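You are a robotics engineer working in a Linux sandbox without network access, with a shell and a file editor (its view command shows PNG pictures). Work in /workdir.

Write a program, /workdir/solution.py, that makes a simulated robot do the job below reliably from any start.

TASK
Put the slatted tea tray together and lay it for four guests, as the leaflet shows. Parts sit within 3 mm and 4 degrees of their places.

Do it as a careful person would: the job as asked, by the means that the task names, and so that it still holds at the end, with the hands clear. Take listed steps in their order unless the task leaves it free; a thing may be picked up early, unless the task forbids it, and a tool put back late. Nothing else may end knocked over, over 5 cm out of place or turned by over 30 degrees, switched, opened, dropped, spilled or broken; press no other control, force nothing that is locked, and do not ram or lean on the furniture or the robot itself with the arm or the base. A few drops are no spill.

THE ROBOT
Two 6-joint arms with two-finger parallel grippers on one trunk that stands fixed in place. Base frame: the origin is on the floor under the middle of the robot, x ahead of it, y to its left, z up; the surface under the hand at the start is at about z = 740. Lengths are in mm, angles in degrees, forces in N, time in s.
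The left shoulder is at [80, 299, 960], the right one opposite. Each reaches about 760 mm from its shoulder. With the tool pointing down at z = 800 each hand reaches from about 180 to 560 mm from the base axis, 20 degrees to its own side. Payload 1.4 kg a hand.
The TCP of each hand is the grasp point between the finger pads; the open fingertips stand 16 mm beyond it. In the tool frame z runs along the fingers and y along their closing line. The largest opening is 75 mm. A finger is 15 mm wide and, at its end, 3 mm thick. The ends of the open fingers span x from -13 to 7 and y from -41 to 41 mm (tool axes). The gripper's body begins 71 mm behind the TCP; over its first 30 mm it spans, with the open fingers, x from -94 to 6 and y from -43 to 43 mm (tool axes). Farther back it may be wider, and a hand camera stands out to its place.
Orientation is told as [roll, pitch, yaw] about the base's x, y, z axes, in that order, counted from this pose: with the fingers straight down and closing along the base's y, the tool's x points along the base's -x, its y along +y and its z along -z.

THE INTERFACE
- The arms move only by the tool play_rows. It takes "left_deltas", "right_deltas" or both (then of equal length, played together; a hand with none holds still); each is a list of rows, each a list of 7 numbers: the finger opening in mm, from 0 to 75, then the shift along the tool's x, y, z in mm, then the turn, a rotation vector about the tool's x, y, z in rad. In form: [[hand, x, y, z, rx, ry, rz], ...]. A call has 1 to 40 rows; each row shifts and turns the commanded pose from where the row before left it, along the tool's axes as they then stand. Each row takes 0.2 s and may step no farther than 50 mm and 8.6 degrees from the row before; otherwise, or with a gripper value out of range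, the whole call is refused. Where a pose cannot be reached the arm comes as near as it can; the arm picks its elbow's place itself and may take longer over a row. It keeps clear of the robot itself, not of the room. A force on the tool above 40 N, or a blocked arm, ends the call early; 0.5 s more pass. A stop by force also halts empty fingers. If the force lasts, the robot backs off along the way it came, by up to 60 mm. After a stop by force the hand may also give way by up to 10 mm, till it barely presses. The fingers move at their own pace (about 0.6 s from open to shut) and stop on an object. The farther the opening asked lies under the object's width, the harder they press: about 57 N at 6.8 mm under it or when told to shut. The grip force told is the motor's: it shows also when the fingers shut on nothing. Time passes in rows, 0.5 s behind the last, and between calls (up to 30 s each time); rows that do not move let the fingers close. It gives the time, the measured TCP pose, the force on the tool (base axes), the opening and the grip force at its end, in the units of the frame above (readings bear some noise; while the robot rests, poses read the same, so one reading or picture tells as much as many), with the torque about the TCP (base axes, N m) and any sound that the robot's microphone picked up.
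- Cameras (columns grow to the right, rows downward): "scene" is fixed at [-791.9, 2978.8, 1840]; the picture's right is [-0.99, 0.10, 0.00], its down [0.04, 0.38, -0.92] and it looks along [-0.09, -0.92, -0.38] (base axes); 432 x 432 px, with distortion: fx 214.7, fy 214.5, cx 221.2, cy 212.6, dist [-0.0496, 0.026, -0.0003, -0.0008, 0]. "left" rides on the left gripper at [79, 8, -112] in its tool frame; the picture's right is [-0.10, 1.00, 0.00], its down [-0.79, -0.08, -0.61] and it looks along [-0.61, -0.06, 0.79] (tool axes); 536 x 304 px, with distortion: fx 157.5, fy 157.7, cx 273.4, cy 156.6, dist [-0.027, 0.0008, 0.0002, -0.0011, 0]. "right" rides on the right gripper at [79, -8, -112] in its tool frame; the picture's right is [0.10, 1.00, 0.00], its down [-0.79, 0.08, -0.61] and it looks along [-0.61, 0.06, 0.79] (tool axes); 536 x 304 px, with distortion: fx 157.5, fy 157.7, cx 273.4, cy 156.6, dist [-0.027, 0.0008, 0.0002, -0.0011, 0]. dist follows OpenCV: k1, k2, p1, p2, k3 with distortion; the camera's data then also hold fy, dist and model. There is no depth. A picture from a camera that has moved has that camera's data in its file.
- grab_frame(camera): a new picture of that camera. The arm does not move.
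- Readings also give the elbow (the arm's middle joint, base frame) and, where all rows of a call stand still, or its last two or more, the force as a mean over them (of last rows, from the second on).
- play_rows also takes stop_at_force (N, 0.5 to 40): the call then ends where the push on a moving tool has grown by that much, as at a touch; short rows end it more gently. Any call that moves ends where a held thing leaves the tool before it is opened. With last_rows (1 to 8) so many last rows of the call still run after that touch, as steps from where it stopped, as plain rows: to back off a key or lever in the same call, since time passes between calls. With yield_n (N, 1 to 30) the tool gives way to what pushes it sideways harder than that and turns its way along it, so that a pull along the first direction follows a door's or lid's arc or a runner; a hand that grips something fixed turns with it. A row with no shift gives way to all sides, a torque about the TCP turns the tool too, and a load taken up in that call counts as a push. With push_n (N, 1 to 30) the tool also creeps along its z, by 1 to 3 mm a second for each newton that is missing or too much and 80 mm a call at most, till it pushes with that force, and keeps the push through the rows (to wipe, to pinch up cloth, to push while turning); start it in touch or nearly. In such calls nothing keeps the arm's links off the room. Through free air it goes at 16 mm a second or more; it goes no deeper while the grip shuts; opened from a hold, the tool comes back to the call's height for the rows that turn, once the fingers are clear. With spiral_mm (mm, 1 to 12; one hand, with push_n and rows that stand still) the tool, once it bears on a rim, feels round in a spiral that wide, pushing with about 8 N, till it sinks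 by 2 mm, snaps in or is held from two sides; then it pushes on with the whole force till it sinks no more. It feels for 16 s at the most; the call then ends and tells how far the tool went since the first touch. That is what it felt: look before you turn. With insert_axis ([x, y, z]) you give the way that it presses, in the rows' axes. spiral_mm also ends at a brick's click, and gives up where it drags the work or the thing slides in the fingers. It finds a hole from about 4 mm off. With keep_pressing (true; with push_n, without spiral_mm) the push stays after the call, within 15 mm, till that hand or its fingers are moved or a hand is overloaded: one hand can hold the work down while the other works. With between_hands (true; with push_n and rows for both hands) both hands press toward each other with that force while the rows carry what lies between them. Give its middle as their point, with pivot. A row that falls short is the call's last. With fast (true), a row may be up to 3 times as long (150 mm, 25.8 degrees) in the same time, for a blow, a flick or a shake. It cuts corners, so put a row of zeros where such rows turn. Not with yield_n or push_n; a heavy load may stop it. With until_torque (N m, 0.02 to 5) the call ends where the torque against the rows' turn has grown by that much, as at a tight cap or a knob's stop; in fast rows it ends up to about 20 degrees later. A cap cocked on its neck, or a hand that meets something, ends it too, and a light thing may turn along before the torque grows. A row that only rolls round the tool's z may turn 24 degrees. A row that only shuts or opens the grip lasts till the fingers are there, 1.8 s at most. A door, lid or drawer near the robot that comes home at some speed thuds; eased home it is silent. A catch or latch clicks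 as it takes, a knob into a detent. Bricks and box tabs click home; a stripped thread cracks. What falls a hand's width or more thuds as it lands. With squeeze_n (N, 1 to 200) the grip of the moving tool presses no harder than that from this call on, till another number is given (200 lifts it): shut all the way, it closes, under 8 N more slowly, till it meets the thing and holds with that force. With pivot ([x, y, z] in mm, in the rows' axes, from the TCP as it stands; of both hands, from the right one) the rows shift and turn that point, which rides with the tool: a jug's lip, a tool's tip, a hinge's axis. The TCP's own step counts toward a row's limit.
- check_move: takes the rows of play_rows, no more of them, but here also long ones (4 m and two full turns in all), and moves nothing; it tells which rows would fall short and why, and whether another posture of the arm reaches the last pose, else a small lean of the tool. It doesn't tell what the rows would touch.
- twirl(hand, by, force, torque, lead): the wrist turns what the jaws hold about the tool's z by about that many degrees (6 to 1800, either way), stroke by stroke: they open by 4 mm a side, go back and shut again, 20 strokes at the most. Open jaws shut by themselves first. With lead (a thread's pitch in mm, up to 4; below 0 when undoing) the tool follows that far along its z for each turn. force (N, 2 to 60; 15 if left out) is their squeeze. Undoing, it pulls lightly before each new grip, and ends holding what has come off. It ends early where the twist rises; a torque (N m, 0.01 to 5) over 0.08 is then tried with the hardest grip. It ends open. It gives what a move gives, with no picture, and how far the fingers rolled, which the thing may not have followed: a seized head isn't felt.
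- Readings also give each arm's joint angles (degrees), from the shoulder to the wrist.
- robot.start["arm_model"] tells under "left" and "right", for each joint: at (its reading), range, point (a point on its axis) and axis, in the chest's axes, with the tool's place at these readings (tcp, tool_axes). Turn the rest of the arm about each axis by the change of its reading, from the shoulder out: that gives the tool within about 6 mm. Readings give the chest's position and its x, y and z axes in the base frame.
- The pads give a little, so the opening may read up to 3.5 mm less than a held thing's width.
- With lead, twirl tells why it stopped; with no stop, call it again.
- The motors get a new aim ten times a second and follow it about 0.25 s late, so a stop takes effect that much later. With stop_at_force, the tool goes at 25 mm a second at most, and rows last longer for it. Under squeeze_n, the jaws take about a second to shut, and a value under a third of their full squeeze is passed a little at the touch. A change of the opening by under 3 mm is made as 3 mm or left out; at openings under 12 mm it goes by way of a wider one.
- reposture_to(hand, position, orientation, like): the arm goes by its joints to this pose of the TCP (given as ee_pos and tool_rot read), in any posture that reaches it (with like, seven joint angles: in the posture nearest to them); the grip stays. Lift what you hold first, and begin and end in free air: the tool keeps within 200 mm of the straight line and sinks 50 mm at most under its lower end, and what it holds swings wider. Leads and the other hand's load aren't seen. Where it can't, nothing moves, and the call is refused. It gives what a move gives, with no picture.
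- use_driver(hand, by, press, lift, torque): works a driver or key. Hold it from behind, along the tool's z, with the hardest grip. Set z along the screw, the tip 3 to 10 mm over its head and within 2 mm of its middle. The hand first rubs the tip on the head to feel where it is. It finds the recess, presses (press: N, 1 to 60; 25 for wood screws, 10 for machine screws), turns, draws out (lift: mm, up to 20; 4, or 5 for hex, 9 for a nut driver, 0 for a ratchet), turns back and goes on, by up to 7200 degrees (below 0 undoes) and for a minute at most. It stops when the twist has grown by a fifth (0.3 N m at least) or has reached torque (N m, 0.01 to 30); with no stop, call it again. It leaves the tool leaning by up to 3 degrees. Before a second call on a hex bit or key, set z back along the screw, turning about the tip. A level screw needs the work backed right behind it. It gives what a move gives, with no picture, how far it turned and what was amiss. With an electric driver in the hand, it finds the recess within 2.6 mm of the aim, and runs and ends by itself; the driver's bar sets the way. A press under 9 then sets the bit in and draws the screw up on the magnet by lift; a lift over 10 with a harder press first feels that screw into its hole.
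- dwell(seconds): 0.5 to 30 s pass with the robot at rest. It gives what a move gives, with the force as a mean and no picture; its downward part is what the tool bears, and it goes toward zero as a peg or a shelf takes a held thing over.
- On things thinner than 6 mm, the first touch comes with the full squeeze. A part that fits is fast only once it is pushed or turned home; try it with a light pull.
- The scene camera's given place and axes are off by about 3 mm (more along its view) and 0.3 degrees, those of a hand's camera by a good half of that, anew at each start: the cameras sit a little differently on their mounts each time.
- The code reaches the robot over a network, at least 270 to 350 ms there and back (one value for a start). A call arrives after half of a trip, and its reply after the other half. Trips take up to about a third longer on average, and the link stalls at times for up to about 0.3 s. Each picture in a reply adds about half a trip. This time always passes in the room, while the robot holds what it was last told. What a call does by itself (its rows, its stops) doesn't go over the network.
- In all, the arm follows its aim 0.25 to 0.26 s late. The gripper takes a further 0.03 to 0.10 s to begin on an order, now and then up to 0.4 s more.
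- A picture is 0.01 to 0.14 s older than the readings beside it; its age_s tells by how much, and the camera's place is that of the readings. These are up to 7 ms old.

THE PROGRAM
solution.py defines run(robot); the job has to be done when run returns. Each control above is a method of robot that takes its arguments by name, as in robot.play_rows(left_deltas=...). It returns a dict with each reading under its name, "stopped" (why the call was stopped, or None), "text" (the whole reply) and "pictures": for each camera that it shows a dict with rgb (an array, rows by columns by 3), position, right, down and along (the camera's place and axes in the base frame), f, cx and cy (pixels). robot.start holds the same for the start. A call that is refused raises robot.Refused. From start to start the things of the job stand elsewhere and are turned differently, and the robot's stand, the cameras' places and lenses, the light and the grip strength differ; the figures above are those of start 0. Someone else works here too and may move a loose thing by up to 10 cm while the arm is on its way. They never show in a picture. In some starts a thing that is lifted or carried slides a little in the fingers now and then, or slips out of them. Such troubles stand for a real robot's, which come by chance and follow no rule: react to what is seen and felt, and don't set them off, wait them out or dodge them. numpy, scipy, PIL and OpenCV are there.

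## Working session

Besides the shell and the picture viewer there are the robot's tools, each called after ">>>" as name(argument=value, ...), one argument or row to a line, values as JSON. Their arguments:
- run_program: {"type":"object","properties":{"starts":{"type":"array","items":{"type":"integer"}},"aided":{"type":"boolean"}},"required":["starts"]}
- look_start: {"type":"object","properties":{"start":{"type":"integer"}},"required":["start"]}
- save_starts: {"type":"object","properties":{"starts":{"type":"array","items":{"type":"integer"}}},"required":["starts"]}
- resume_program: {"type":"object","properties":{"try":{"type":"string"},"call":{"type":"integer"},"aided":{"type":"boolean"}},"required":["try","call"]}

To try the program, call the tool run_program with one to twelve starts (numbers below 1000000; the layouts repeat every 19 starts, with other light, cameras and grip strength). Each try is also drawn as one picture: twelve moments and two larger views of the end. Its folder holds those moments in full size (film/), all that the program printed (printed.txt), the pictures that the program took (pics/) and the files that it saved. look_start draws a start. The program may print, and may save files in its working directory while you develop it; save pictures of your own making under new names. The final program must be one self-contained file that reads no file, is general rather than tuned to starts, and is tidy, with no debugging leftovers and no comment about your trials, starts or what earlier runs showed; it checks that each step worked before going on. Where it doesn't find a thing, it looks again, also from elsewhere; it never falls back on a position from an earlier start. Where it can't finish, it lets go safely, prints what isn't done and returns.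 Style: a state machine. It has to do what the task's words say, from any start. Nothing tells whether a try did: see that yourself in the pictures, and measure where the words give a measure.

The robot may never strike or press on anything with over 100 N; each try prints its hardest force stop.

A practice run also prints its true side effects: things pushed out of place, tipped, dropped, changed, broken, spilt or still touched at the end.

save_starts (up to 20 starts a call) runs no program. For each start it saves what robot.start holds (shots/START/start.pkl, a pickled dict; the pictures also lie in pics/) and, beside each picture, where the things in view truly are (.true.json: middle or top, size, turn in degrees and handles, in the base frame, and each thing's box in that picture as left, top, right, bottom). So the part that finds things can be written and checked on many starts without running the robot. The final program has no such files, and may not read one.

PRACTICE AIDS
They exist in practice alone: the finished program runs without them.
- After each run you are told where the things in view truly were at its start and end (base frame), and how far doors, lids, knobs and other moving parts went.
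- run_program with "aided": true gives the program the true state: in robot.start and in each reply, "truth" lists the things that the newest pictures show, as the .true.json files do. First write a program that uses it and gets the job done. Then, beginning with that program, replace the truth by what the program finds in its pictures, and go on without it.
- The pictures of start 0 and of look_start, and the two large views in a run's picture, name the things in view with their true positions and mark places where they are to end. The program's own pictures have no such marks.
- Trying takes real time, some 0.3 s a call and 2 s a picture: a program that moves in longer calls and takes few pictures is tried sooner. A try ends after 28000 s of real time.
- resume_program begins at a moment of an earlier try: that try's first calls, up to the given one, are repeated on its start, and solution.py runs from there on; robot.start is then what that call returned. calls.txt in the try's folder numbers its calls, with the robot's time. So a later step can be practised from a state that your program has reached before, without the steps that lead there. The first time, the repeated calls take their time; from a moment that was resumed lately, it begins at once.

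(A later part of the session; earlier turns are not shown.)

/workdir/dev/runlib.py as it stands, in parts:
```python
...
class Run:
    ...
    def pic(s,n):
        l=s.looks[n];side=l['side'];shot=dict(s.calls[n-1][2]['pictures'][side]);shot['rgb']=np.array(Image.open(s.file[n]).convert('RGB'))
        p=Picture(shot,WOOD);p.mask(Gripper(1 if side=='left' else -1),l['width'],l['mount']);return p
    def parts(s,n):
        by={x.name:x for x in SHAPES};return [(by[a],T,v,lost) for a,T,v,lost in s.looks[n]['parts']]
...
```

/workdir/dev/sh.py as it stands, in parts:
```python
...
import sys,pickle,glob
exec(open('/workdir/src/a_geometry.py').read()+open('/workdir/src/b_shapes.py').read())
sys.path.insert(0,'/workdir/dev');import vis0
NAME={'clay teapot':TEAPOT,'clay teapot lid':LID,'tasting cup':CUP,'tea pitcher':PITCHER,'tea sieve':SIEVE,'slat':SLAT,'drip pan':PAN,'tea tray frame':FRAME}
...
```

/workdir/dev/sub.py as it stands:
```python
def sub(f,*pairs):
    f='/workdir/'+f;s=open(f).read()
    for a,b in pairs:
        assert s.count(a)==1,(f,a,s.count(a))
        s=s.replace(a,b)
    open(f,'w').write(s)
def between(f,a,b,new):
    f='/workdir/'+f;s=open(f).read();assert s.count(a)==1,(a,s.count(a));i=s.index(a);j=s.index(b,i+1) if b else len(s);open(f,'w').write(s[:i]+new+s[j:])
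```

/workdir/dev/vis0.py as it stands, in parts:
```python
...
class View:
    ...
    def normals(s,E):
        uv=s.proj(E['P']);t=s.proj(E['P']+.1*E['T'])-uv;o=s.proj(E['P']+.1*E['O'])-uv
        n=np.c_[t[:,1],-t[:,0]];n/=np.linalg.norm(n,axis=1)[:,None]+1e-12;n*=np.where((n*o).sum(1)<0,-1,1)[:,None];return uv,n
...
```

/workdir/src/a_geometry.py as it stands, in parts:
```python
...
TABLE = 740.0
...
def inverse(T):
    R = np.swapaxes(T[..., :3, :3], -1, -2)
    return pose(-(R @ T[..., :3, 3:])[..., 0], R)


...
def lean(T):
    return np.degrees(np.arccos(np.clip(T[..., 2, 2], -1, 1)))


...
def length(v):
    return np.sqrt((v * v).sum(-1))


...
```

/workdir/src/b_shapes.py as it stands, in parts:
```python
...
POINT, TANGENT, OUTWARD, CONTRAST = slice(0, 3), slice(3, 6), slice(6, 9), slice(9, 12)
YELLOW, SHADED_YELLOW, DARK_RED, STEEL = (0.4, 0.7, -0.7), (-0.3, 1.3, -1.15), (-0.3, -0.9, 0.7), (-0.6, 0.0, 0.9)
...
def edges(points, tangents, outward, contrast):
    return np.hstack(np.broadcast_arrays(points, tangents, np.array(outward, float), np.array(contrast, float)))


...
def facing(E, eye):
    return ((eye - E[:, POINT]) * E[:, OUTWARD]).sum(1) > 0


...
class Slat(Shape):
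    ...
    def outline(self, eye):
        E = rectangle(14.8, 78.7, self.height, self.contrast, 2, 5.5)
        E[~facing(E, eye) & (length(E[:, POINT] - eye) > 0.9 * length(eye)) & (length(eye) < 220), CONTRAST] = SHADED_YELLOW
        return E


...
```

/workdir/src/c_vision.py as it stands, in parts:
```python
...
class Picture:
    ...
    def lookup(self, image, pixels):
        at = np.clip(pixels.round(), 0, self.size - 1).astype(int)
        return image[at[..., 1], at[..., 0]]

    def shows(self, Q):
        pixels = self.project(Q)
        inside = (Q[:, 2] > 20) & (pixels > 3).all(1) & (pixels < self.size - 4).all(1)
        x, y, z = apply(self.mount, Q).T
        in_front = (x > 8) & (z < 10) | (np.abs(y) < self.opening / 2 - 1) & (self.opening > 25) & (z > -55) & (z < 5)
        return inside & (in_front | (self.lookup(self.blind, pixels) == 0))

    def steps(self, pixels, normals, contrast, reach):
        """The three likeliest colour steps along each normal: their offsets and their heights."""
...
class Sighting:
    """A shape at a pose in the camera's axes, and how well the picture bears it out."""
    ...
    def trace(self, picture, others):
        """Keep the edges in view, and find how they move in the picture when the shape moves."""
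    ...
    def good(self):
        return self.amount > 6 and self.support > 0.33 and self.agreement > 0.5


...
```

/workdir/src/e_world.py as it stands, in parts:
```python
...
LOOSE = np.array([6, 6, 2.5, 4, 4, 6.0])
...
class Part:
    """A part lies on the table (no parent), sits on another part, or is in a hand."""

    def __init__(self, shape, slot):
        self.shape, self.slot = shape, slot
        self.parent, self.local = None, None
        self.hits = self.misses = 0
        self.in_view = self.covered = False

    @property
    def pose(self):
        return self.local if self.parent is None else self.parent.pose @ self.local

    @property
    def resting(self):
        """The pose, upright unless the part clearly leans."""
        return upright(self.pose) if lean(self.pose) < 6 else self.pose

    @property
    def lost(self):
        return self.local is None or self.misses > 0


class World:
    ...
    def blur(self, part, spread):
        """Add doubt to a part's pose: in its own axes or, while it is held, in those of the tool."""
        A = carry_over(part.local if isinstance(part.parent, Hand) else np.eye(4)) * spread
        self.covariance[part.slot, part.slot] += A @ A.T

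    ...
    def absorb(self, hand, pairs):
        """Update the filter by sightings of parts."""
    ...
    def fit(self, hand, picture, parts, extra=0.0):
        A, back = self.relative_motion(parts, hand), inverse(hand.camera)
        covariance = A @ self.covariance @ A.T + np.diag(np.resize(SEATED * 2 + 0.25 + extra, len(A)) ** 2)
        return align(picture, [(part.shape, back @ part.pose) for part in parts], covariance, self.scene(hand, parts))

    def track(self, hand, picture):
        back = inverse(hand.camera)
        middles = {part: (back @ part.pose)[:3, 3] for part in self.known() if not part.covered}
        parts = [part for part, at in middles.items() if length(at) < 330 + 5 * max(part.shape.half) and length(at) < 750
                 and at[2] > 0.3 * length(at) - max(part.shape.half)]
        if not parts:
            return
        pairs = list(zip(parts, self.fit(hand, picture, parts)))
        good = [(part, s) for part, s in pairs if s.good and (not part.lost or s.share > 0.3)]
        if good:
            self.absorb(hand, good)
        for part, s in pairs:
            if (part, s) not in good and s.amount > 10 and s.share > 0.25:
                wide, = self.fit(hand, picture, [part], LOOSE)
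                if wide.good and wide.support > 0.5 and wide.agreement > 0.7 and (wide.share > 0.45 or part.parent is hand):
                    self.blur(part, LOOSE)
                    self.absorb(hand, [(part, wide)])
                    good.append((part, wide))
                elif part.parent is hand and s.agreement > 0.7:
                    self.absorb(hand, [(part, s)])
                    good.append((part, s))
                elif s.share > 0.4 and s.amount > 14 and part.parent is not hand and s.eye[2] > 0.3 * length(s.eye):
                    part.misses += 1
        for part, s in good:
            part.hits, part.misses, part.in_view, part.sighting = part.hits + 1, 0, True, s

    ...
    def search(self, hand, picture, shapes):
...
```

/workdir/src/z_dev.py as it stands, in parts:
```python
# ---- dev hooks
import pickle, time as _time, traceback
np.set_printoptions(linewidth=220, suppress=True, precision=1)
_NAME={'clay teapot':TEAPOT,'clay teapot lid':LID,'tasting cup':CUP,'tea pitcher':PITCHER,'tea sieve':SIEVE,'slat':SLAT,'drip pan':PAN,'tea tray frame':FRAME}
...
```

View /workdir/v/a.png

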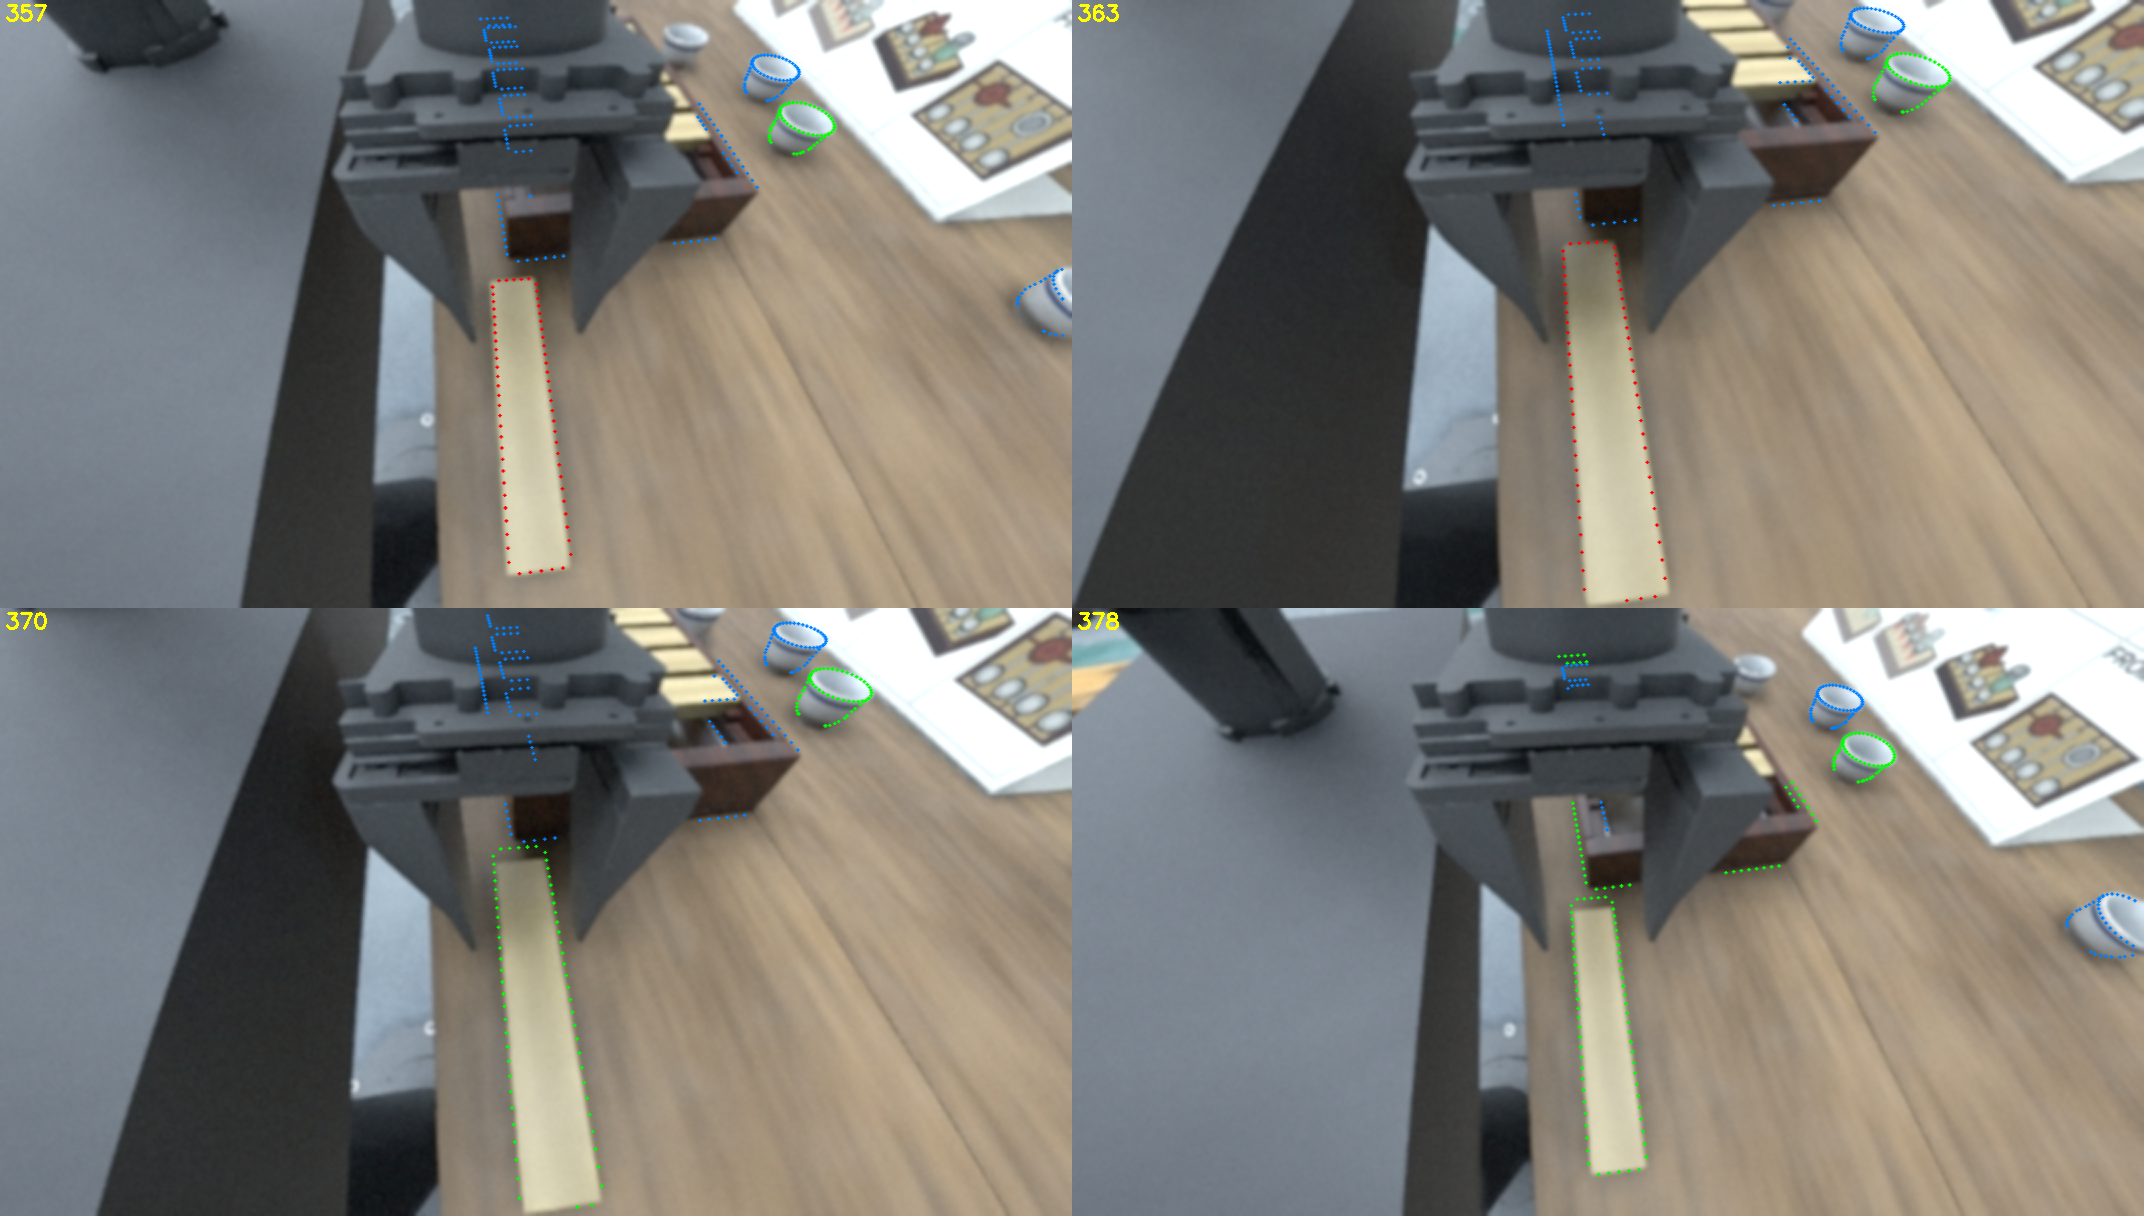

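```bash
cd /workdir; cat dev/lib.py dev/sub.py build.py; cat > dev/t2.py <<'E'
from runlib import *
R=Run('012_start16')
for n in (357,363,375):
    p=R.pic(n);back=inverse(R.looks[n]['cam'])
    sl=[T for sh,T,v,l in R.parts(n) if sh is SLAT and T[2,3]<760][0]
    s=Sighting(SLAT,back@sl);s.trace(p,[])
    print(n,p.wood)
    for c in (YELLOW,SHADED_YELLOW):
        pl,h=p.steps(s.pixels,s.normals,np.tile(c,(len(s.pixels),1)),4)
        far=(s.edges[:,CONTRAST]==SHADED_YELLOW).all(1)
        print(c,'far n',far.sum());print(h[far,0].round(0).astype(int));print(pl[far,0])
    print(p.lookup(p.rgb,s.pixels[far][::6]-2.5*s.normals[far][::6]),p.lookup(p.rgb,s.pixels[far][::6]+2.5*s.normals[far][::6]))
E
cd dev && python3 t2.py
```

```text
import sys,pickle,glob,json,time
for _f in sorted(glob.glob('/workdir/src/[a-y]_*.py')): exec(compile(open(_f).read(),_f,'exec'))
np.set_printoptions(linewidth=220,suppress=True,precision=2)
NAME={'clay teapot':TEAPOT,'clay teapot lid':LID,'tasting cup':CUP,'tea pitcher':PITCHER,'tea sieve':SIEVE,'slat':SLAT,'drip pan':PAN,'tea tray frame':FRAME}
def layout(s):
    th={}
    for c in ['scene','left','right']:
        for t in json.load(open(f'/workdir/shots/{s}/pics/000_{c}.true.json'))['things']: th[(t['name'],tuple(t['centre']))]=t
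    return list(th.values())
def canvas(pic,sc=3): return cv2.resize((255*np.clip(pic.rgb/230,0,1)**.75).astype(np.uint8)[:,:,::-1],None,fx=sc,fy=sc,interpolation=cv2.INTER_CUBIC)
def dots(im,uv,col,sc=3):
    for u in uv: cv2.circle(im,tuple(((u+.5)*sc*8-4).astype(int)),9,col,-1,cv2.LINE_AA,3)
def overlay(im,s,col=None,sc=3): dots(im,s.pixels+s.normals*(s.jacobian@difference(s.seen,getattr(s,'fitted',s.seen)))[:,None],col or((0,255,0) if s.good else (0,0,255)),sc)
def sub(f,*pairs):
    f='/workdir/'+f;s=open(f).read()
    for a,b in pairs:
        assert s.count(a)==1,(f,a,s.count(a))
        s=s.replace(a,b)
    open(f,'w').write(s)
def between(f,a,b,new):
    f='/workdir/'+f;s=open(f).read();assert s.count(a)==1,(a,s.count(a));i=s.index(a);j=s.index(b,i+1) if b else len(s);open(f,'w').write(s[:i]+new+s[j:])
import glob,sys
files=sorted(glob.glob('/workdir/src/[a-y]_*.py'))+([] if 'final' in sys.argv else ['/workdir/src/z_dev.py'])
open('/workdir/solution.py','w').write('\n'.join(open(f).read().rstrip()+'\n' for f in files))
357 [113.01 100.42  83.75]
(0.4, 0.7, -0.7) far n 66
[17 16 14 14 13 11 12 14 17 16 15 16 16 18 19 18 18 18 17 17 16 15 17 15 17 18 19 18 18 17 17 18 17 15 17 17 15 14 13 16 17 17 18 17 17 17 16 18 17 18 18 17 16 16 15 15 15 15 15 16 15 16 16 16 16 17]
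[ 0.41  0.49  0.41  0.59  0.41  0.05  0.1   0.17  0.26  0.42  1.24  1.4   1.44  1.56  1.38  1.23  1.31  1.34  0.88  1.22  1.19  1.52  1.42  1.3   1.22  1.37  1.23  1.2   1.01  1.05  1.12  1.1   0.9   0.88  1.16  1.15
  0.98  1.1  -1.07 -0.99 -0.93 -0.83 -0.82 -0.9  -0.85 -0.97 -0.93 -0.9  -0.82 -0.56 -0.68 -0.81 -0.67 -0.71 -0.62 -0.66 -0.73 -0.79 -0.76 -0.73 -0.69 -0.69 -0.55 -0.67 -0.67 -0.5 ]
(-0.3, 1.3, -1.15) far n 66
[5 4 4 4 3 3 3 3 0 0 3 4 3 4 4 4 4 4 4 5 4 5 4 5 4 4 3 4 4 4 4 4 3 3 3 3 4 3 3 4 4 4 4 3 4 3 4 5 5 4 4 3 3 4 5 4 3 3 3 3 4 3 3 3 3 0]
[ 1.89  1.75  2.2   1.96  1.65  1.54  1.36  1.46 -0.   -0.    2.65  2.67  2.21  2.83  3.32  1.98  2.45  2.57  2.22  2.39  2.12  2.57  2.27  2.22  1.71  2.43  0.74  2.29  1.94  2.53  2.32  1.22  2.55  2.39  0.05  1.37
  2.6   1.79  0.57  0.35  0.55  0.9   0.43  0.7   0.91  0.94  0.78  0.7   0.62  0.92  0.39  0.81  0.87  0.49  0.51  0.67 -0.21 -1.39  1.26  0.81  1.1   0.86  0.3   0.71  1.24 -0.  ]
[[194.75 188.14 152.83]
 [129.2  123.5   97.5 ]
 [190.93 184.84 151.44]
 [187.34 181.87 148.76]
 [172.6  166.18 131.35]
 [150.11 143.28 109.89]
 [144.08 138.34 110.56]
 [181.77 174.68 142.94]
 [169.41 162.91 130.43]
 [162.02 155.2  121.13]
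 [148.66 140.66 108.47]] [[107.43  98.19  84.04]
 [ 70.92  64.19  54.95]
 [120.45 111.37  91.75]
 [ 97.97  91.89  79.45]
 [ 86.01  80.01  66.5 ]
 [ 78.51  73.    57.4 ]
 [ 79.52  75.11  61.74]
 [101.16  92.26  79.21]
 [ 93.36  85.55  74.88]
 [ 95.15  85.4   72.32]
 [ 73.39  65.18  52.68]]
363 [126.88 112.74  94.19]
(0.4, 0.7, -0.7) far n 64
[16 14 13  4  4  5  7  8 15 16 17 16 16 18 17 16 17 18 16 17 15 15 14 15 16 16 14 13 12 11  9  8  8  9  7  7 16 16 15 16 17 18 18 17 16 16 16 17 18 17 16 15 15 14 15 13 12 11 11 10 11 10 10 10]
[ 0.44  0.22  0.07 -0.66 -0.12  0.03  0.07  0.06 -0.46 -0.52 -0.36 -0.77 -0.38 -0.56 -0.48 -0.47 -0.35 -0.23 -0.35 -0.46 -0.26 -0.78 -0.43 -0.28 -0.07 -0.17 -0.36 -0.2  -0.1  -0.52 -0.77 -0.33 -0.54 -0.77 -0.26 -0.23
  1.06  1.02  0.9   0.87  0.9   0.85  0.85  0.8   0.88  0.89  0.79  0.77  0.84  0.66  0.7   0.63  0.59  0.69  0.64  0.63  0.67  0.48  0.57  0.51  0.57  0.85  0.83  0.45]
(-0.3, 1.3, -1.15) far n 64
[4 4 4 0 0 0 0 0 4 3 4 3 4 4 4 4 5 5 4 5 4 4 4 4 4 3 4 3 3 4 3 0 0 3 0 0 4 4 3 4 4 3 4 3 4 5 4 4 5 4 4 4 4 3 4 3 0 0 3 3 0 0 0 0]
[ 1.03  1.58  1.21  0.   -0.   -0.    0.    0.    1.29  0.94  0.86  1.11  1.28  0.92  0.64  0.96  0.67  0.44  0.98  0.58  0.93  0.91  0.57  0.59  1.3  -0.55  0.99 -0.61  1.04 -0.26  0.47  0.    0.    0.63 -0.   -0.
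  2.26  1.64  2.89  1.99  2.67  2.02  2.41  1.71  2.42  2.1   1.87  2.09  1.8   2.1   1.62  0.79  1.52  1.27  1.62  1.02 -0.   -0.    1.59  2.16 -0.   -0.   -0.   -0.  ]
[[181.54 173.5  139.52]
 [ 75.02  70.29  53.79]
 [182.54 176.46 145.18]
 [171.62 165.63 134.17]
 [146.85 140.63 108.74]
 [ 89.08  84.4   63.  ]
 [183.49 174.45 137.54]
 [185.39 178.77 144.34]
 [171.78 164.69 128.67]
 [142.59 135.03 103.07]
 [ 96.66  92.31  70.58]] [[105.93  96.31  79.56]
 [ 31.4   26.67  19.25]
 [ 93.51  87.    77.36]
 [ 83.62  79.03  70.39]
 [ 69.24  62.8   52.28]
 [ 46.31  41.36  36.01]
 [114.91 105.06  82.43]
 [ 93.79  86.23  70.55]
 [ 85.93  78.63  66.  ]
 [ 72.37  64.45  49.95]
 [ 39.4   34.54  24.13]]
375 [101.43  89.9   74.76]
(0.4, 0.7, -0.7) far n 55
[ 0  0  4  0  0 17 16 16 16 16 16 16 15 15 16 16 16 13 11 11  9  8  7  7  6  0  0 14 17 17 15 17 18 18 18 17 17 17 17 17 17 15 14 14 15 14 12 11 10 10 10  9 10  5  0]
[-0.    0.    2.41 -0.   -0.   -0.74 -1.02 -0.65 -0.87 -0.57 -0.65 -1.1  -0.63 -0.41 -0.5  -0.51 -0.69 -0.29 -0.48 -0.98 -0.87 -0.52 -0.81 -0.75 -0.89  0.   -0.   -2.46 -2.11 -2.15 -2.26 -2.1  -1.92 -1.75 -1.89 -1.83
 -1.63 -1.71 -1.66 -1.65 -1.56 -1.58 -1.71 -1.65 -1.5  -1.5  -1.67 -1.34 -1.42 -1.67 -1.23 -1.01 -0.94 -1.03 -0.  ]
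(-0.3, 1.3, -1.15) far n 55
[0 0 0 0 0 5 5 3 4 4 4 4 4 4 4 4 4 4 3 3 0 0 0 3 0 0 0 4 4 4 3 4 5 4 4 4 4 5 5 5 3 4 4 4 4 3 3 3 0 0 0 0 0 0 0]
[-0.    0.   -0.   -0.   -0.    0.47  0.55  0.3   0.13  0.8   0.5   0.5   0.5   0.53  0.65  0.91  0.38  0.66  0.72 -1.13  0.    0.    0.   -0.34 -0.   -0.   -0.   -1.11 -0.9  -1.14 -0.62 -0.29 -0.52 -0.5  -0.81 -0.21
 -0.53 -0.77 -0.85 -0.93  0.29 -0.81 -0.34 -0.47 -0.32 -1.28  0.04 -1.18  0.    0.   -0.   -0.   -0.   -0.    0.  ]
[[ 70.46  65.57  58.49]
 [178.88 171.39 139.34]
 [152.73 147.03 114.76]
 [ 92.46  87.54  66.72]
 [ 75.5   72.31  61.39]
 [143.69 134.92 107.58]
 [148.53 141.09 111.94]
 [143.09 136.17 105.37]
 [ 83.87  78.6   59.53]
 [ 17.7   13.94   9.81]] [[ 74.34  67.36  60.16]
 [ 98.93  89.05  77.87]
 [ 77.59  71.64  62.01]
 [ 36.15  33.15  26.9 ]
 [ 52.48  50.52  47.44]
 [104.76  94.55  80.  ]
 [ 92.41  84.82  75.23]
 [ 85.02  76.27  64.05]
 [ 38.6   32.74  23.76]
 [ 15.18  12.28   8.44]]
```

```bash
cd /workdir; for r in runs/01*; do echo $r $(ls $r/pics | wc -l) $(stat -c %y $r/solution.py | cut -c12-19) $(stat -c %y $r/log.pkl | cut -c12-19) $(stat -c %y $r/film.png | cut -c12-19); done; stat -c %y solution.py; du -sh runs; df -h /workdir | tail -1; nproc
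```

```text
runs/010_start7 6 18:20:19 18:21:41 00:00:00
runs/011_start1 1326 18:27:21 18:47:40 00:00:00
runs/012_start11 572 19:04:50 19:12:41 00:00:00
runs/012_start16 430 19:04:51 19:10:48 00:00:00
runs/012_start8 268 19:04:50 19:07:55 00:00:00
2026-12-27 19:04:16.431388065 +0000
1.5G	runs
/dev/vda        252G  3.0G   79G   4% /
2
```

```bash
cd /workdir; cat > dev/errs.py <<'E'
import re,sys,numpy as np
np.set_printoptions(linewidth=200,suppress=True,precision=1)
for run in sys.argv[1:]:
    import os
    f=f'/workdir/runs/{run}/trace.txt'
    if not os.path.exists(f): f=f'/workdir/runs/{run}/printed.txt'
    goal='';state='';acc={}
    for l in open(f):
        m=re.match(r'\s*\d+s (\w+) (.*)',l)
        if m:
            state=m[1]
            if state=='reach': goal=re.split(' left| right',m[2])[0]
        m=re.search(r'est \[(.*?)\] yaw (\S+) lean (\S+) TRUE \[(.*?)\] yaw (\S+)',l)
        if m and state in('set_down','feel_in','carry','check'):
            e=np.r_[np.array(m[1].split(),float),float(m[2])];t=np.r_[np.array(m[4].split(),float),float(m[5])]
            acc.setdefault((goal,state=='check'),[]).append((e-t,t))
    print(run)
    for (g,c),v in acc.items():
        if not c:
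            d=np.array([a for a,b in v]);ch=acc.get((g,True))
            print(f'  {g:9s} n{len(v):3d} err',d.mean(0),'sd',d.std(0),'| after: err',ch and ch[-1][0],'true',ch and ch[-1][1])
E
python3 dev/errs.py 011_start1 012_start11 012_start16
```

```text
011_start1
  drip pan  n 10 err [ 1.6  0.2 -0.5  0.1] sd [0.6 0.4 0.6 0.2] | after: err [-0.2  0.2  2.   0. ] true [ 0. -2. -2.  0.]
  slat 1    n  3 err [ 0.2  0.6 -0.5 -0.1] sd [0.3 0.1 0.3 0.1] | after: err [-0.5  0.8 -1.3  0. ] true [ 1. -1.  0.  0.]
  slat 2    n  6 err [-0.1  0.3  2.6  0. ] sd [0.2 0.3 0.6 0.2] | after: err [-0.   0.1 -0.5 -0.3] true [ 0. -1.  0.  0.]
  slat 3    n  8 err [ 0.6  0.1 -0.1 -0.1] sd [0.3 0.3 0.4 0.2] | after: err [ 1.1  0.5 -1.2  0. ] true [-1.  0.  0.  0.]
  slat 4    n  8 err [ 1.5  0.5 -1.4 -0.7] sd [0.5 0.3 0.6 0.6] | after: err [-0.7 -0.3 -1.9 -0. ] true [0. 0. 0. 0.]
  slat 5    n  4 err [ 0.4  0.2 -1.5 -0.1] sd [0.4 0.2 0.2 0.1] | after: err [ 0.5  0.5 -1.8 -0.1] true [ 0. -1.  0.  0.]
  slat 6    n  8 err [ 0.2 -0.1 -0.7  0.1] sd [0.3 0.4 0.3 0.1] | after: err [ 1.1 -0.4 -1.  -0. ] true [-1.  1.  0.  0.]
  pitcher   n262 err [0.2 0.4 3.8 0.4] sd [1.2 0.5 0.7 1.5] | after: err None true None
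012_start11
  drip pan  n  6 err [-0.6  0.  -0.3  0. ] sd [0.3 0.2 0.2 0.2] | after: err [-0.3  0.2  0.3 -0. ] true [ 0.   1.  -0.3  0. ]
  slat 1    n  5 err [0.3 0.1 1.3 0. ] sd [0.2 0.1 0.2 0.2] | after: err [-0.2  0.1  1.5 -0. ] true [1. 0. 0. 0.]
  slat 2    n  4 err [ 0.4  0.1  0.4 -0.1] sd [0.1 0.3 0.2 0.2] | after: err [ 0.   0.5  1.5 -0.1] true [ 0. -1.  0.  0.]
  slat 3    n  7 err [-0.1  0.3 -0.7 -0.1] sd [0.5 0.3 0.3 0.3] | after: err [-0.8  0.6  0.6  0.1] true [ 1. -1.  0.  0.]
  slat 4    n  5 err [-0.7  0.2 -0.8  0.1] sd [0.2 0.3 0.4 0.2] | after: err [-0.3  0.7  0.5  0. ] true [ 0. -1.  0.  0.]
  slat 5    n  6 err [-0.7  0.2  0.   0. ] sd [0.3 0.2 0.4 0.3] | after: err [-1.   0.5  0.9 -0.2] true [ 1. -1.  0.  0.]
  slat 6    n 25 err [-0.3 -0.6  0.8 -0.1] sd [0.3 0.7 0.3 0.2] | after: err [0.  0.1 1.6 0.4] true [-1. -1.  0.  0.]
012_start16
  drip pan  n  4 err [-2.6  0.5  1.1  0.1] sd [0.3 0.1 0.5 0.1] | after: err [-1.6  0.3  0.3  0. ] true [ 2.   0.  -0.3  0. ]
  slat 1    n  8 err [ 0.5  0.2  1.  -0.2] sd [0.3 0.3 0.4 0.2] | after: err [-0.2  0.5  1.9 -0.2] true [ 1. -1.  0.  0.]
  slat 2    n 12 err [ 0.1 -0.4  0.4 -0.1] sd [0.4 0.8 0.3 0.2] | after: err [ 0.1 -0.7  1.5  0.2] true [0. 1. 0. 0.]
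  slat 3    n  7 err [-0.2  0.4 -0.  -0. ] sd [0.3 0.4 0.2 0.3] | after: err [-0.   0.9  1.   0.2] true [ 0. -1.  0.  0.]
  slat 4    n 12 err [-0.3 -0.8  0.   0.1] sd [0.3 0.5 0.4 0.1] | after: err [-0.3 -0.9  0.7  0.3] true [0. 1. 0. 0.]
  slat 5    n  7 err [-1.3 -0.1 -0.1 -0. ] sd [0.3 0.3 0.2 0.2] | after: err [-1.5  0.1  1.3  0.2] true [1. 0. 0. 0.]
```

```bash
cd /workdir; cat > /tmp/e.py <<'E'
import sys;sys.path.insert(0,'/workdir/dev')
from sub import *
sub('src/b_shapes.py',("""        E[~facing(E, eye) & (length(E[:, POINT] - eye) > 0.9 * length(eye)) & (length(eye) < 220), CONTRAST] = SHADED_YELLOW
        return E
""","""        shaded = E[(E[:, POINT][:, 1] * np.sign(eye[1]) < -78) & (length(eye) < 220)]
        shaded[:, CONTRAST] = SHADED_YELLOW
        return np.vstack([E, shaded])
"""))
sub('src/c_vision.py',("""        in_front = (x > 8) & (z < 10) | (np.abs(y) < self.opening / 2 - 1) & (self.opening > 25) & (z > -55) & (z < 5)
""","""        between_fingers = (np.abs(y) < self.opening / 2 - 1) & (self.opening > 25) & (x > -35) & (z > -45) & (z < 5)
        in_front = (x > 8) & (z < 10) | between_fingers
"""))
between('src/e_world.py',"            if (part, s) not in good and s.amount > 10","        for part, s in good:","""            if (part, s) not in good and s.amount > 10 and s.share > 0.25:
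                spread = LOOSE * (1, 1, 0, 0, 0, 1) if part.stands_on_table else LOOSE
                wide, = self.fit(hand, picture, [part], spread)
                if wide.good and wide.support > 0.5 and wide.agreement > 0.75 and (wide.share > 0.45 or part.parent is hand):
                    self.blur(part, spread)
                    self.absorb(hand, [(part, wide)])
                    good.append((part, wide))
                elif s.agreement > 0.7 and not part.lost:
                    self.absorb(hand, [(part, s)])
                    good.append((part, s))
                elif s.share > 0.4 and s.amount > 14 and part.parent is not hand and s.eye[2] > 0.3 * length(s.eye):
                    part.misses += 1
""")
sub('src/e_world.py',("""    @property
    def lost(self):""","""    @property
    def stands_on_table(self):
        return self.parent is None and abs(self.local[2, 3] - TABLE) < 2 and lean(self.local) < 2

    @property
    def lost(self):"""))
sub('src/z_dev.py',("import pickle, time as _time, traceback\n","""import pickle, time as _time, traceback, builtins
_trace=[]
def print(*a):
    if not _trace: _trace.append(open('trace.txt','w'))
    builtins.print(*a,file=_trace[0],flush=True)
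    if str(a[0]).startswith(('SUMMARY','Traceback')): builtins.print(*a)
"""))
E
python3 /tmp/e.py && python3 build.py && python3 -c "import solution"
```

```text
(no output)
```

>>> run_program(
  starts=[0,8,16,5],
  aided=true,
)

```text
start 0: the program ran to its end; ended at 1504 s after 1005 calls; force stops 0; side effects: none; picture: runs/013_start0/film.png
truly, at the start (base frame, mm): drip pan middle [419.0, 589.0, 752.0], turned 2.0 degrees; slat middle [314.0, 63.0, 746.0], turned 3.0 degrees; slat middle [388.0, 90.0, 746.0], turned -7.0 degrees; slat middle [459.0, 75.0, 746.0], turned -7.0 degrees; slat middle [515.0, 99.0, 746.0], turned 0.0 degrees; slat middle [571.0, 60.0, 746.0], turned -4.0 degrees; slat middle [737.0, 167.0, 746.0], turned 94.0 degrees; clay teapot middle [436.0, 734.0, 768.0], turned -87.0 degrees; clay teapot lid middle [361.0, 767.0, 754.0], turned -117.0 degrees; tea pitcher middle [465.0, -101.0, 773.0], turned 40.0 degrees; tea sieve middle [374.0, -110.0, 753.0], turned -77.0 degrees; tasting cup middle [554.0, 397.0, 756.0], turned 27.0 degrees; tasting cup middle [596.0, 541.0, 756.0], turned -177.0 degrees; tasting cup middle [591.0, 239.0, 756.0], turned 106.0 degrees; tea tray frame middle [420.0, 350.0, 764.0], turned -90.0 degrees; jasmine middle [475.0, -690.0, 758.0], turned -65.0 degrees
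truly, at the end (base frame, mm): drip pan middle [420.0, 351.0, 760.0], turned 90.0 degrees; slat middle [421.0, 450.0, 782.0], turned 90.0 degrees; slat middle [420.0, 411.0, 782.0], turned 90.0 degrees; slat middle [420.0, 370.0, 782.0], turned 90.0 degrees; slat middle [421.0, 330.0, 782.0], turned 90.0 degrees; slat middle [420.0, 291.0, 782.0], turned -90.0 degrees; slat middle [419.0, 251.0, 782.0], turned 90.0 degrees; clay teapot middle [456.0, 411.0, 816.0], turned -88.0 degrees; clay teapot lid middle [455.0, 413.0, 851.0], turned -125.0 degrees; tea pitcher middle [455.0, 289.0, 821.0], turned 90.0 degrees; tea sieve middle [455.0, 289.0, 853.0], turned 3.0 degrees; tasting cup middle [372.0, 381.0, 804.0], turned 46.0 degrees; tasting cup middle [373.0, 320.0, 804.0], turned 131.0 degrees; tasting cup middle [373.0, 443.0, 804.0], turned -155.0 degrees; tasting cup middle [373.0, 258.0, 804.0], turned 74.0 degrees; tea tray frame middle [420.0, 350.0, 764.0], turned -90.0 degrees
SUMMARY troubles 2 [('lid', 2), ('cup 2', 2)] undone ['lid']

start 8: the program ran to its end; ended at 1624 s after 1097 calls; force stops 0; side effects: none; picture: runs/013_start8/film.png
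truly, at the start (base frame, mm): drip pan middle [329.0, 597.0, 752.0], turned 1.0 degrees; slat middle [231.0, 119.0, 746.0], turned 0.0 degrees; slat middle [283.0, 89.0, 746.0], turned 5.0 degrees; slat middle [364.0, 77.0, 746.0], turned 0.0 degrees; slat middle [427.0, 107.0, 746.0], turned -1.0 degrees; slat middle [475.0, 91.0, 746.0], turned 1.0 degrees; slat middle [547.0, 105.0, 746.0], turned 6.0 degrees; clay teapot middle [332.0, 766.0, 768.0], turned -119.0 degrees; clay teapot lid middle [237.0, 779.0, 754.0], turned -17.0 degrees; tea pitcher middle [670.0, 72.0, 773.0], turned -50.0 degrees; tea sieve middle [406.0, -79.0, 753.0], turned 113.0 degrees; tasting cup middle [545.0, 522.0, 756.0], turned 87.0 degrees; tasting cup middle [484.0, 413.0, 756.0], turned 126.0 degrees; tasting cup middle [529.0, 314.0, 756.0], turned 58.0 degrees; tasting cup middle [480.0, 236.0, 756.0], turned -92.0 degrees; tea tray frame middle [320.0, 350.0, 764.0], turned -90.0 degrees
truly, at the end (base frame, mm): slat middle [311.0, 446.0, 782.0], turned 87.0 degrees; clay teapot middle [344.0, 404.0, 816.0], turned -93.0 degrees; tea tray frame middle [305.0, 347.0, 764.0], turned -93.0 degrees; jasmine middle [375.0, -690.0, 758.0], turned -65.0 degrees; oolong middle [305.0, -775.0, 758.0], turned -90.0 degrees; tea brick middle [455.0, -785.0, 751.0], turned -15.0 degrees
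SUMMARY troubles 17 [] undone ['pitcher', 'teapot', 'sieve', 'lid', 'cup 1', 'cup 2', 'cup 3']

start 16: the program ran to its end; ended at 988 s after 663 calls; force stops 0; side effects: none; picture: runs/013_start16/film.png
truly, at the start (base frame, mm): drip pan middle [337.0, 627.0, 752.0], turned -7.0 degrees; slat middle [228.0, 112.0, 746.0], turned -3.0 degrees; slat middle [294.0, 61.0, 746.0], turned 2.0 degrees; slat middle [355.0, 107.0, 746.0], turned 3.0 degrees; slat middle [410.0, 99.0, 746.0], turned -4.0 degrees; slat middle [471.0, 72.0, 746.0], turned -1.0 degrees; slat middle [532.0, 169.0, 746.0], turned 177.0 degrees; clay teapot middle [359.0, 851.0, 768.0], turned -50.0 degrees; clay teapot lid middle [188.0, 767.0, 754.0], turned -11.0 degrees; tea pitcher middle [310.0, -147.0, 773.0], turned 0.0 degrees; tea sieve middle [405.0, -98.0, 753.0], turned 130.0 degrees; tasting cup middle [475.0, 479.0, 756.0], turned -73.0 degrees; tasting cup middle [545.0, 401.0, 756.0], turned -13.0 degrees; tasting cup middle [526.0, 314.0, 756.0], turned 112.0 degrees; tasting cup middle [629.0, 109.0, 756.0], turned 33.0 degrees; tea tray frame middle [320.0, 350.0, 764.0], turned -90.0 degrees
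truly, at the end (base frame, mm): slat middle [320.0, 450.0, 782.0], turned 90.0 degrees; tea tray frame middle [320.0, 350.0, 764.0], turned -90.0 degrees
Traceback (most recent call last):
  File "solution.py", line 1787, in run
    try: job.run()
         ~~~~~~~^^
  File "solution.py", line 1440, in run
    state = state()
  File "solution.py", line 1784, in wrapped
    return f()
  File "solution.py", line 1641, in give_up
    hand.shift(raised(hand.pose, -gap - 1), 25, learn=False)
    ^^^^^^^^^^
AttributeError: 'NoneType' object has no attribute 'shift'

SUMMARY troubles 0 [('teapot', 2), ('cup 1', 0), ('cup 2', 0), ('cup 3', 0), ('cup 4', 0)] undone ['lid', 'cup 1', 'cup 2', 'cup 3', 'cup 4']

start 5: the program ran to its end; ended at 1001 s after 668 calls; force stops 0; side effects: none; picture: runs/013_start5/film.png
truly, at the start (base frame, mm): drip pan middle [382.0, 601.0, 752.0], turned 0.0 degrees; slat middle [260.0, 108.0, 746.0], turned 15.0 degrees; slat middle [344.0, 53.0, 746.0], turned 169.0 degrees; slat middle [408.0, 20.0, 746.0], turned -179.0 degrees; slat middle [471.0, 106.0, 746.0], turned -1.0 degrees; slat middle [525.0, 91.0, 746.0], turned 1.0 degrees; slat middle [615.0, 12.0, 746.0], turned -25.0 degrees; clay teapot middle [388.0, 793.0, 768.0], turned -15.0 degrees; clay teapot lid middle [285.0, 768.0, 754.0], turned -4.0 degrees; tea pitcher middle [486.0, -49.0, 773.0], turned 67.0 degrees; tea sieve middle [427.0, -156.0, 753.0], turned -174.0 degrees; tasting cup middle [596.0, 521.0, 756.0], turned 88.0 degrees; tasting cup middle [535.0, 404.0, 756.0], turned -154.0 degrees; tasting cup middle [537.0, 309.0, 756.0], turned -78.0 degrees; tasting cup middle [600.0, 232.0, 756.0], turned -113.0 degrees; tea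 tray frame middle [370.0, 350.0, 764.0], turned -90.0 degrees
truly, at the end (base frame, mm): drip pan middle [370.0, 352.0, 760.0], turned 90.0 degrees; slat middle [370.0, 450.0, 782.0], turned 90.0 degrees; slat middle [371.0, 411.0, 782.0], turned -90.0 degrees; slat middle [371.0, 291.0, 782.0], turned -90.0 degrees; slat middle [369.0, 371.0, 782.0], turned 90.0 degrees; slat middle [370.0, 330.0, 782.0], turned 90.0 degrees; slat middle [370.0, 251.0, 782.0], turned -90.0 degrees; clay teapot middle [404.0, 409.0, 816.0], turned -89.0 degrees; clay teapot lid middle [406.0, 410.0, 851.0], turned 48.0 degrees; tea pitcher middle [405.0, 291.0, 821.0], turned 92.0 degrees; tea sieve middle [405.0, 290.0, 853.0], turned -171.0 degrees; tasting cup middle [324.0, 256.0, 804.0], turned 129.0 degrees; tasting cup middle [322.0, 442.0, 804.0], turned 178.0 degrees; tasting cup middle [322.0, 381.0, 804.0], turned 173.0 degrees; tasting cup middle [323.0, 319.0, 804.0], turned -102.0 degrees; tea tray frame middle [370.0, 351.0, 764.0], turned -90.0 degrees
SUMMARY troubles 0 [('teapot', 2)] undone []
```

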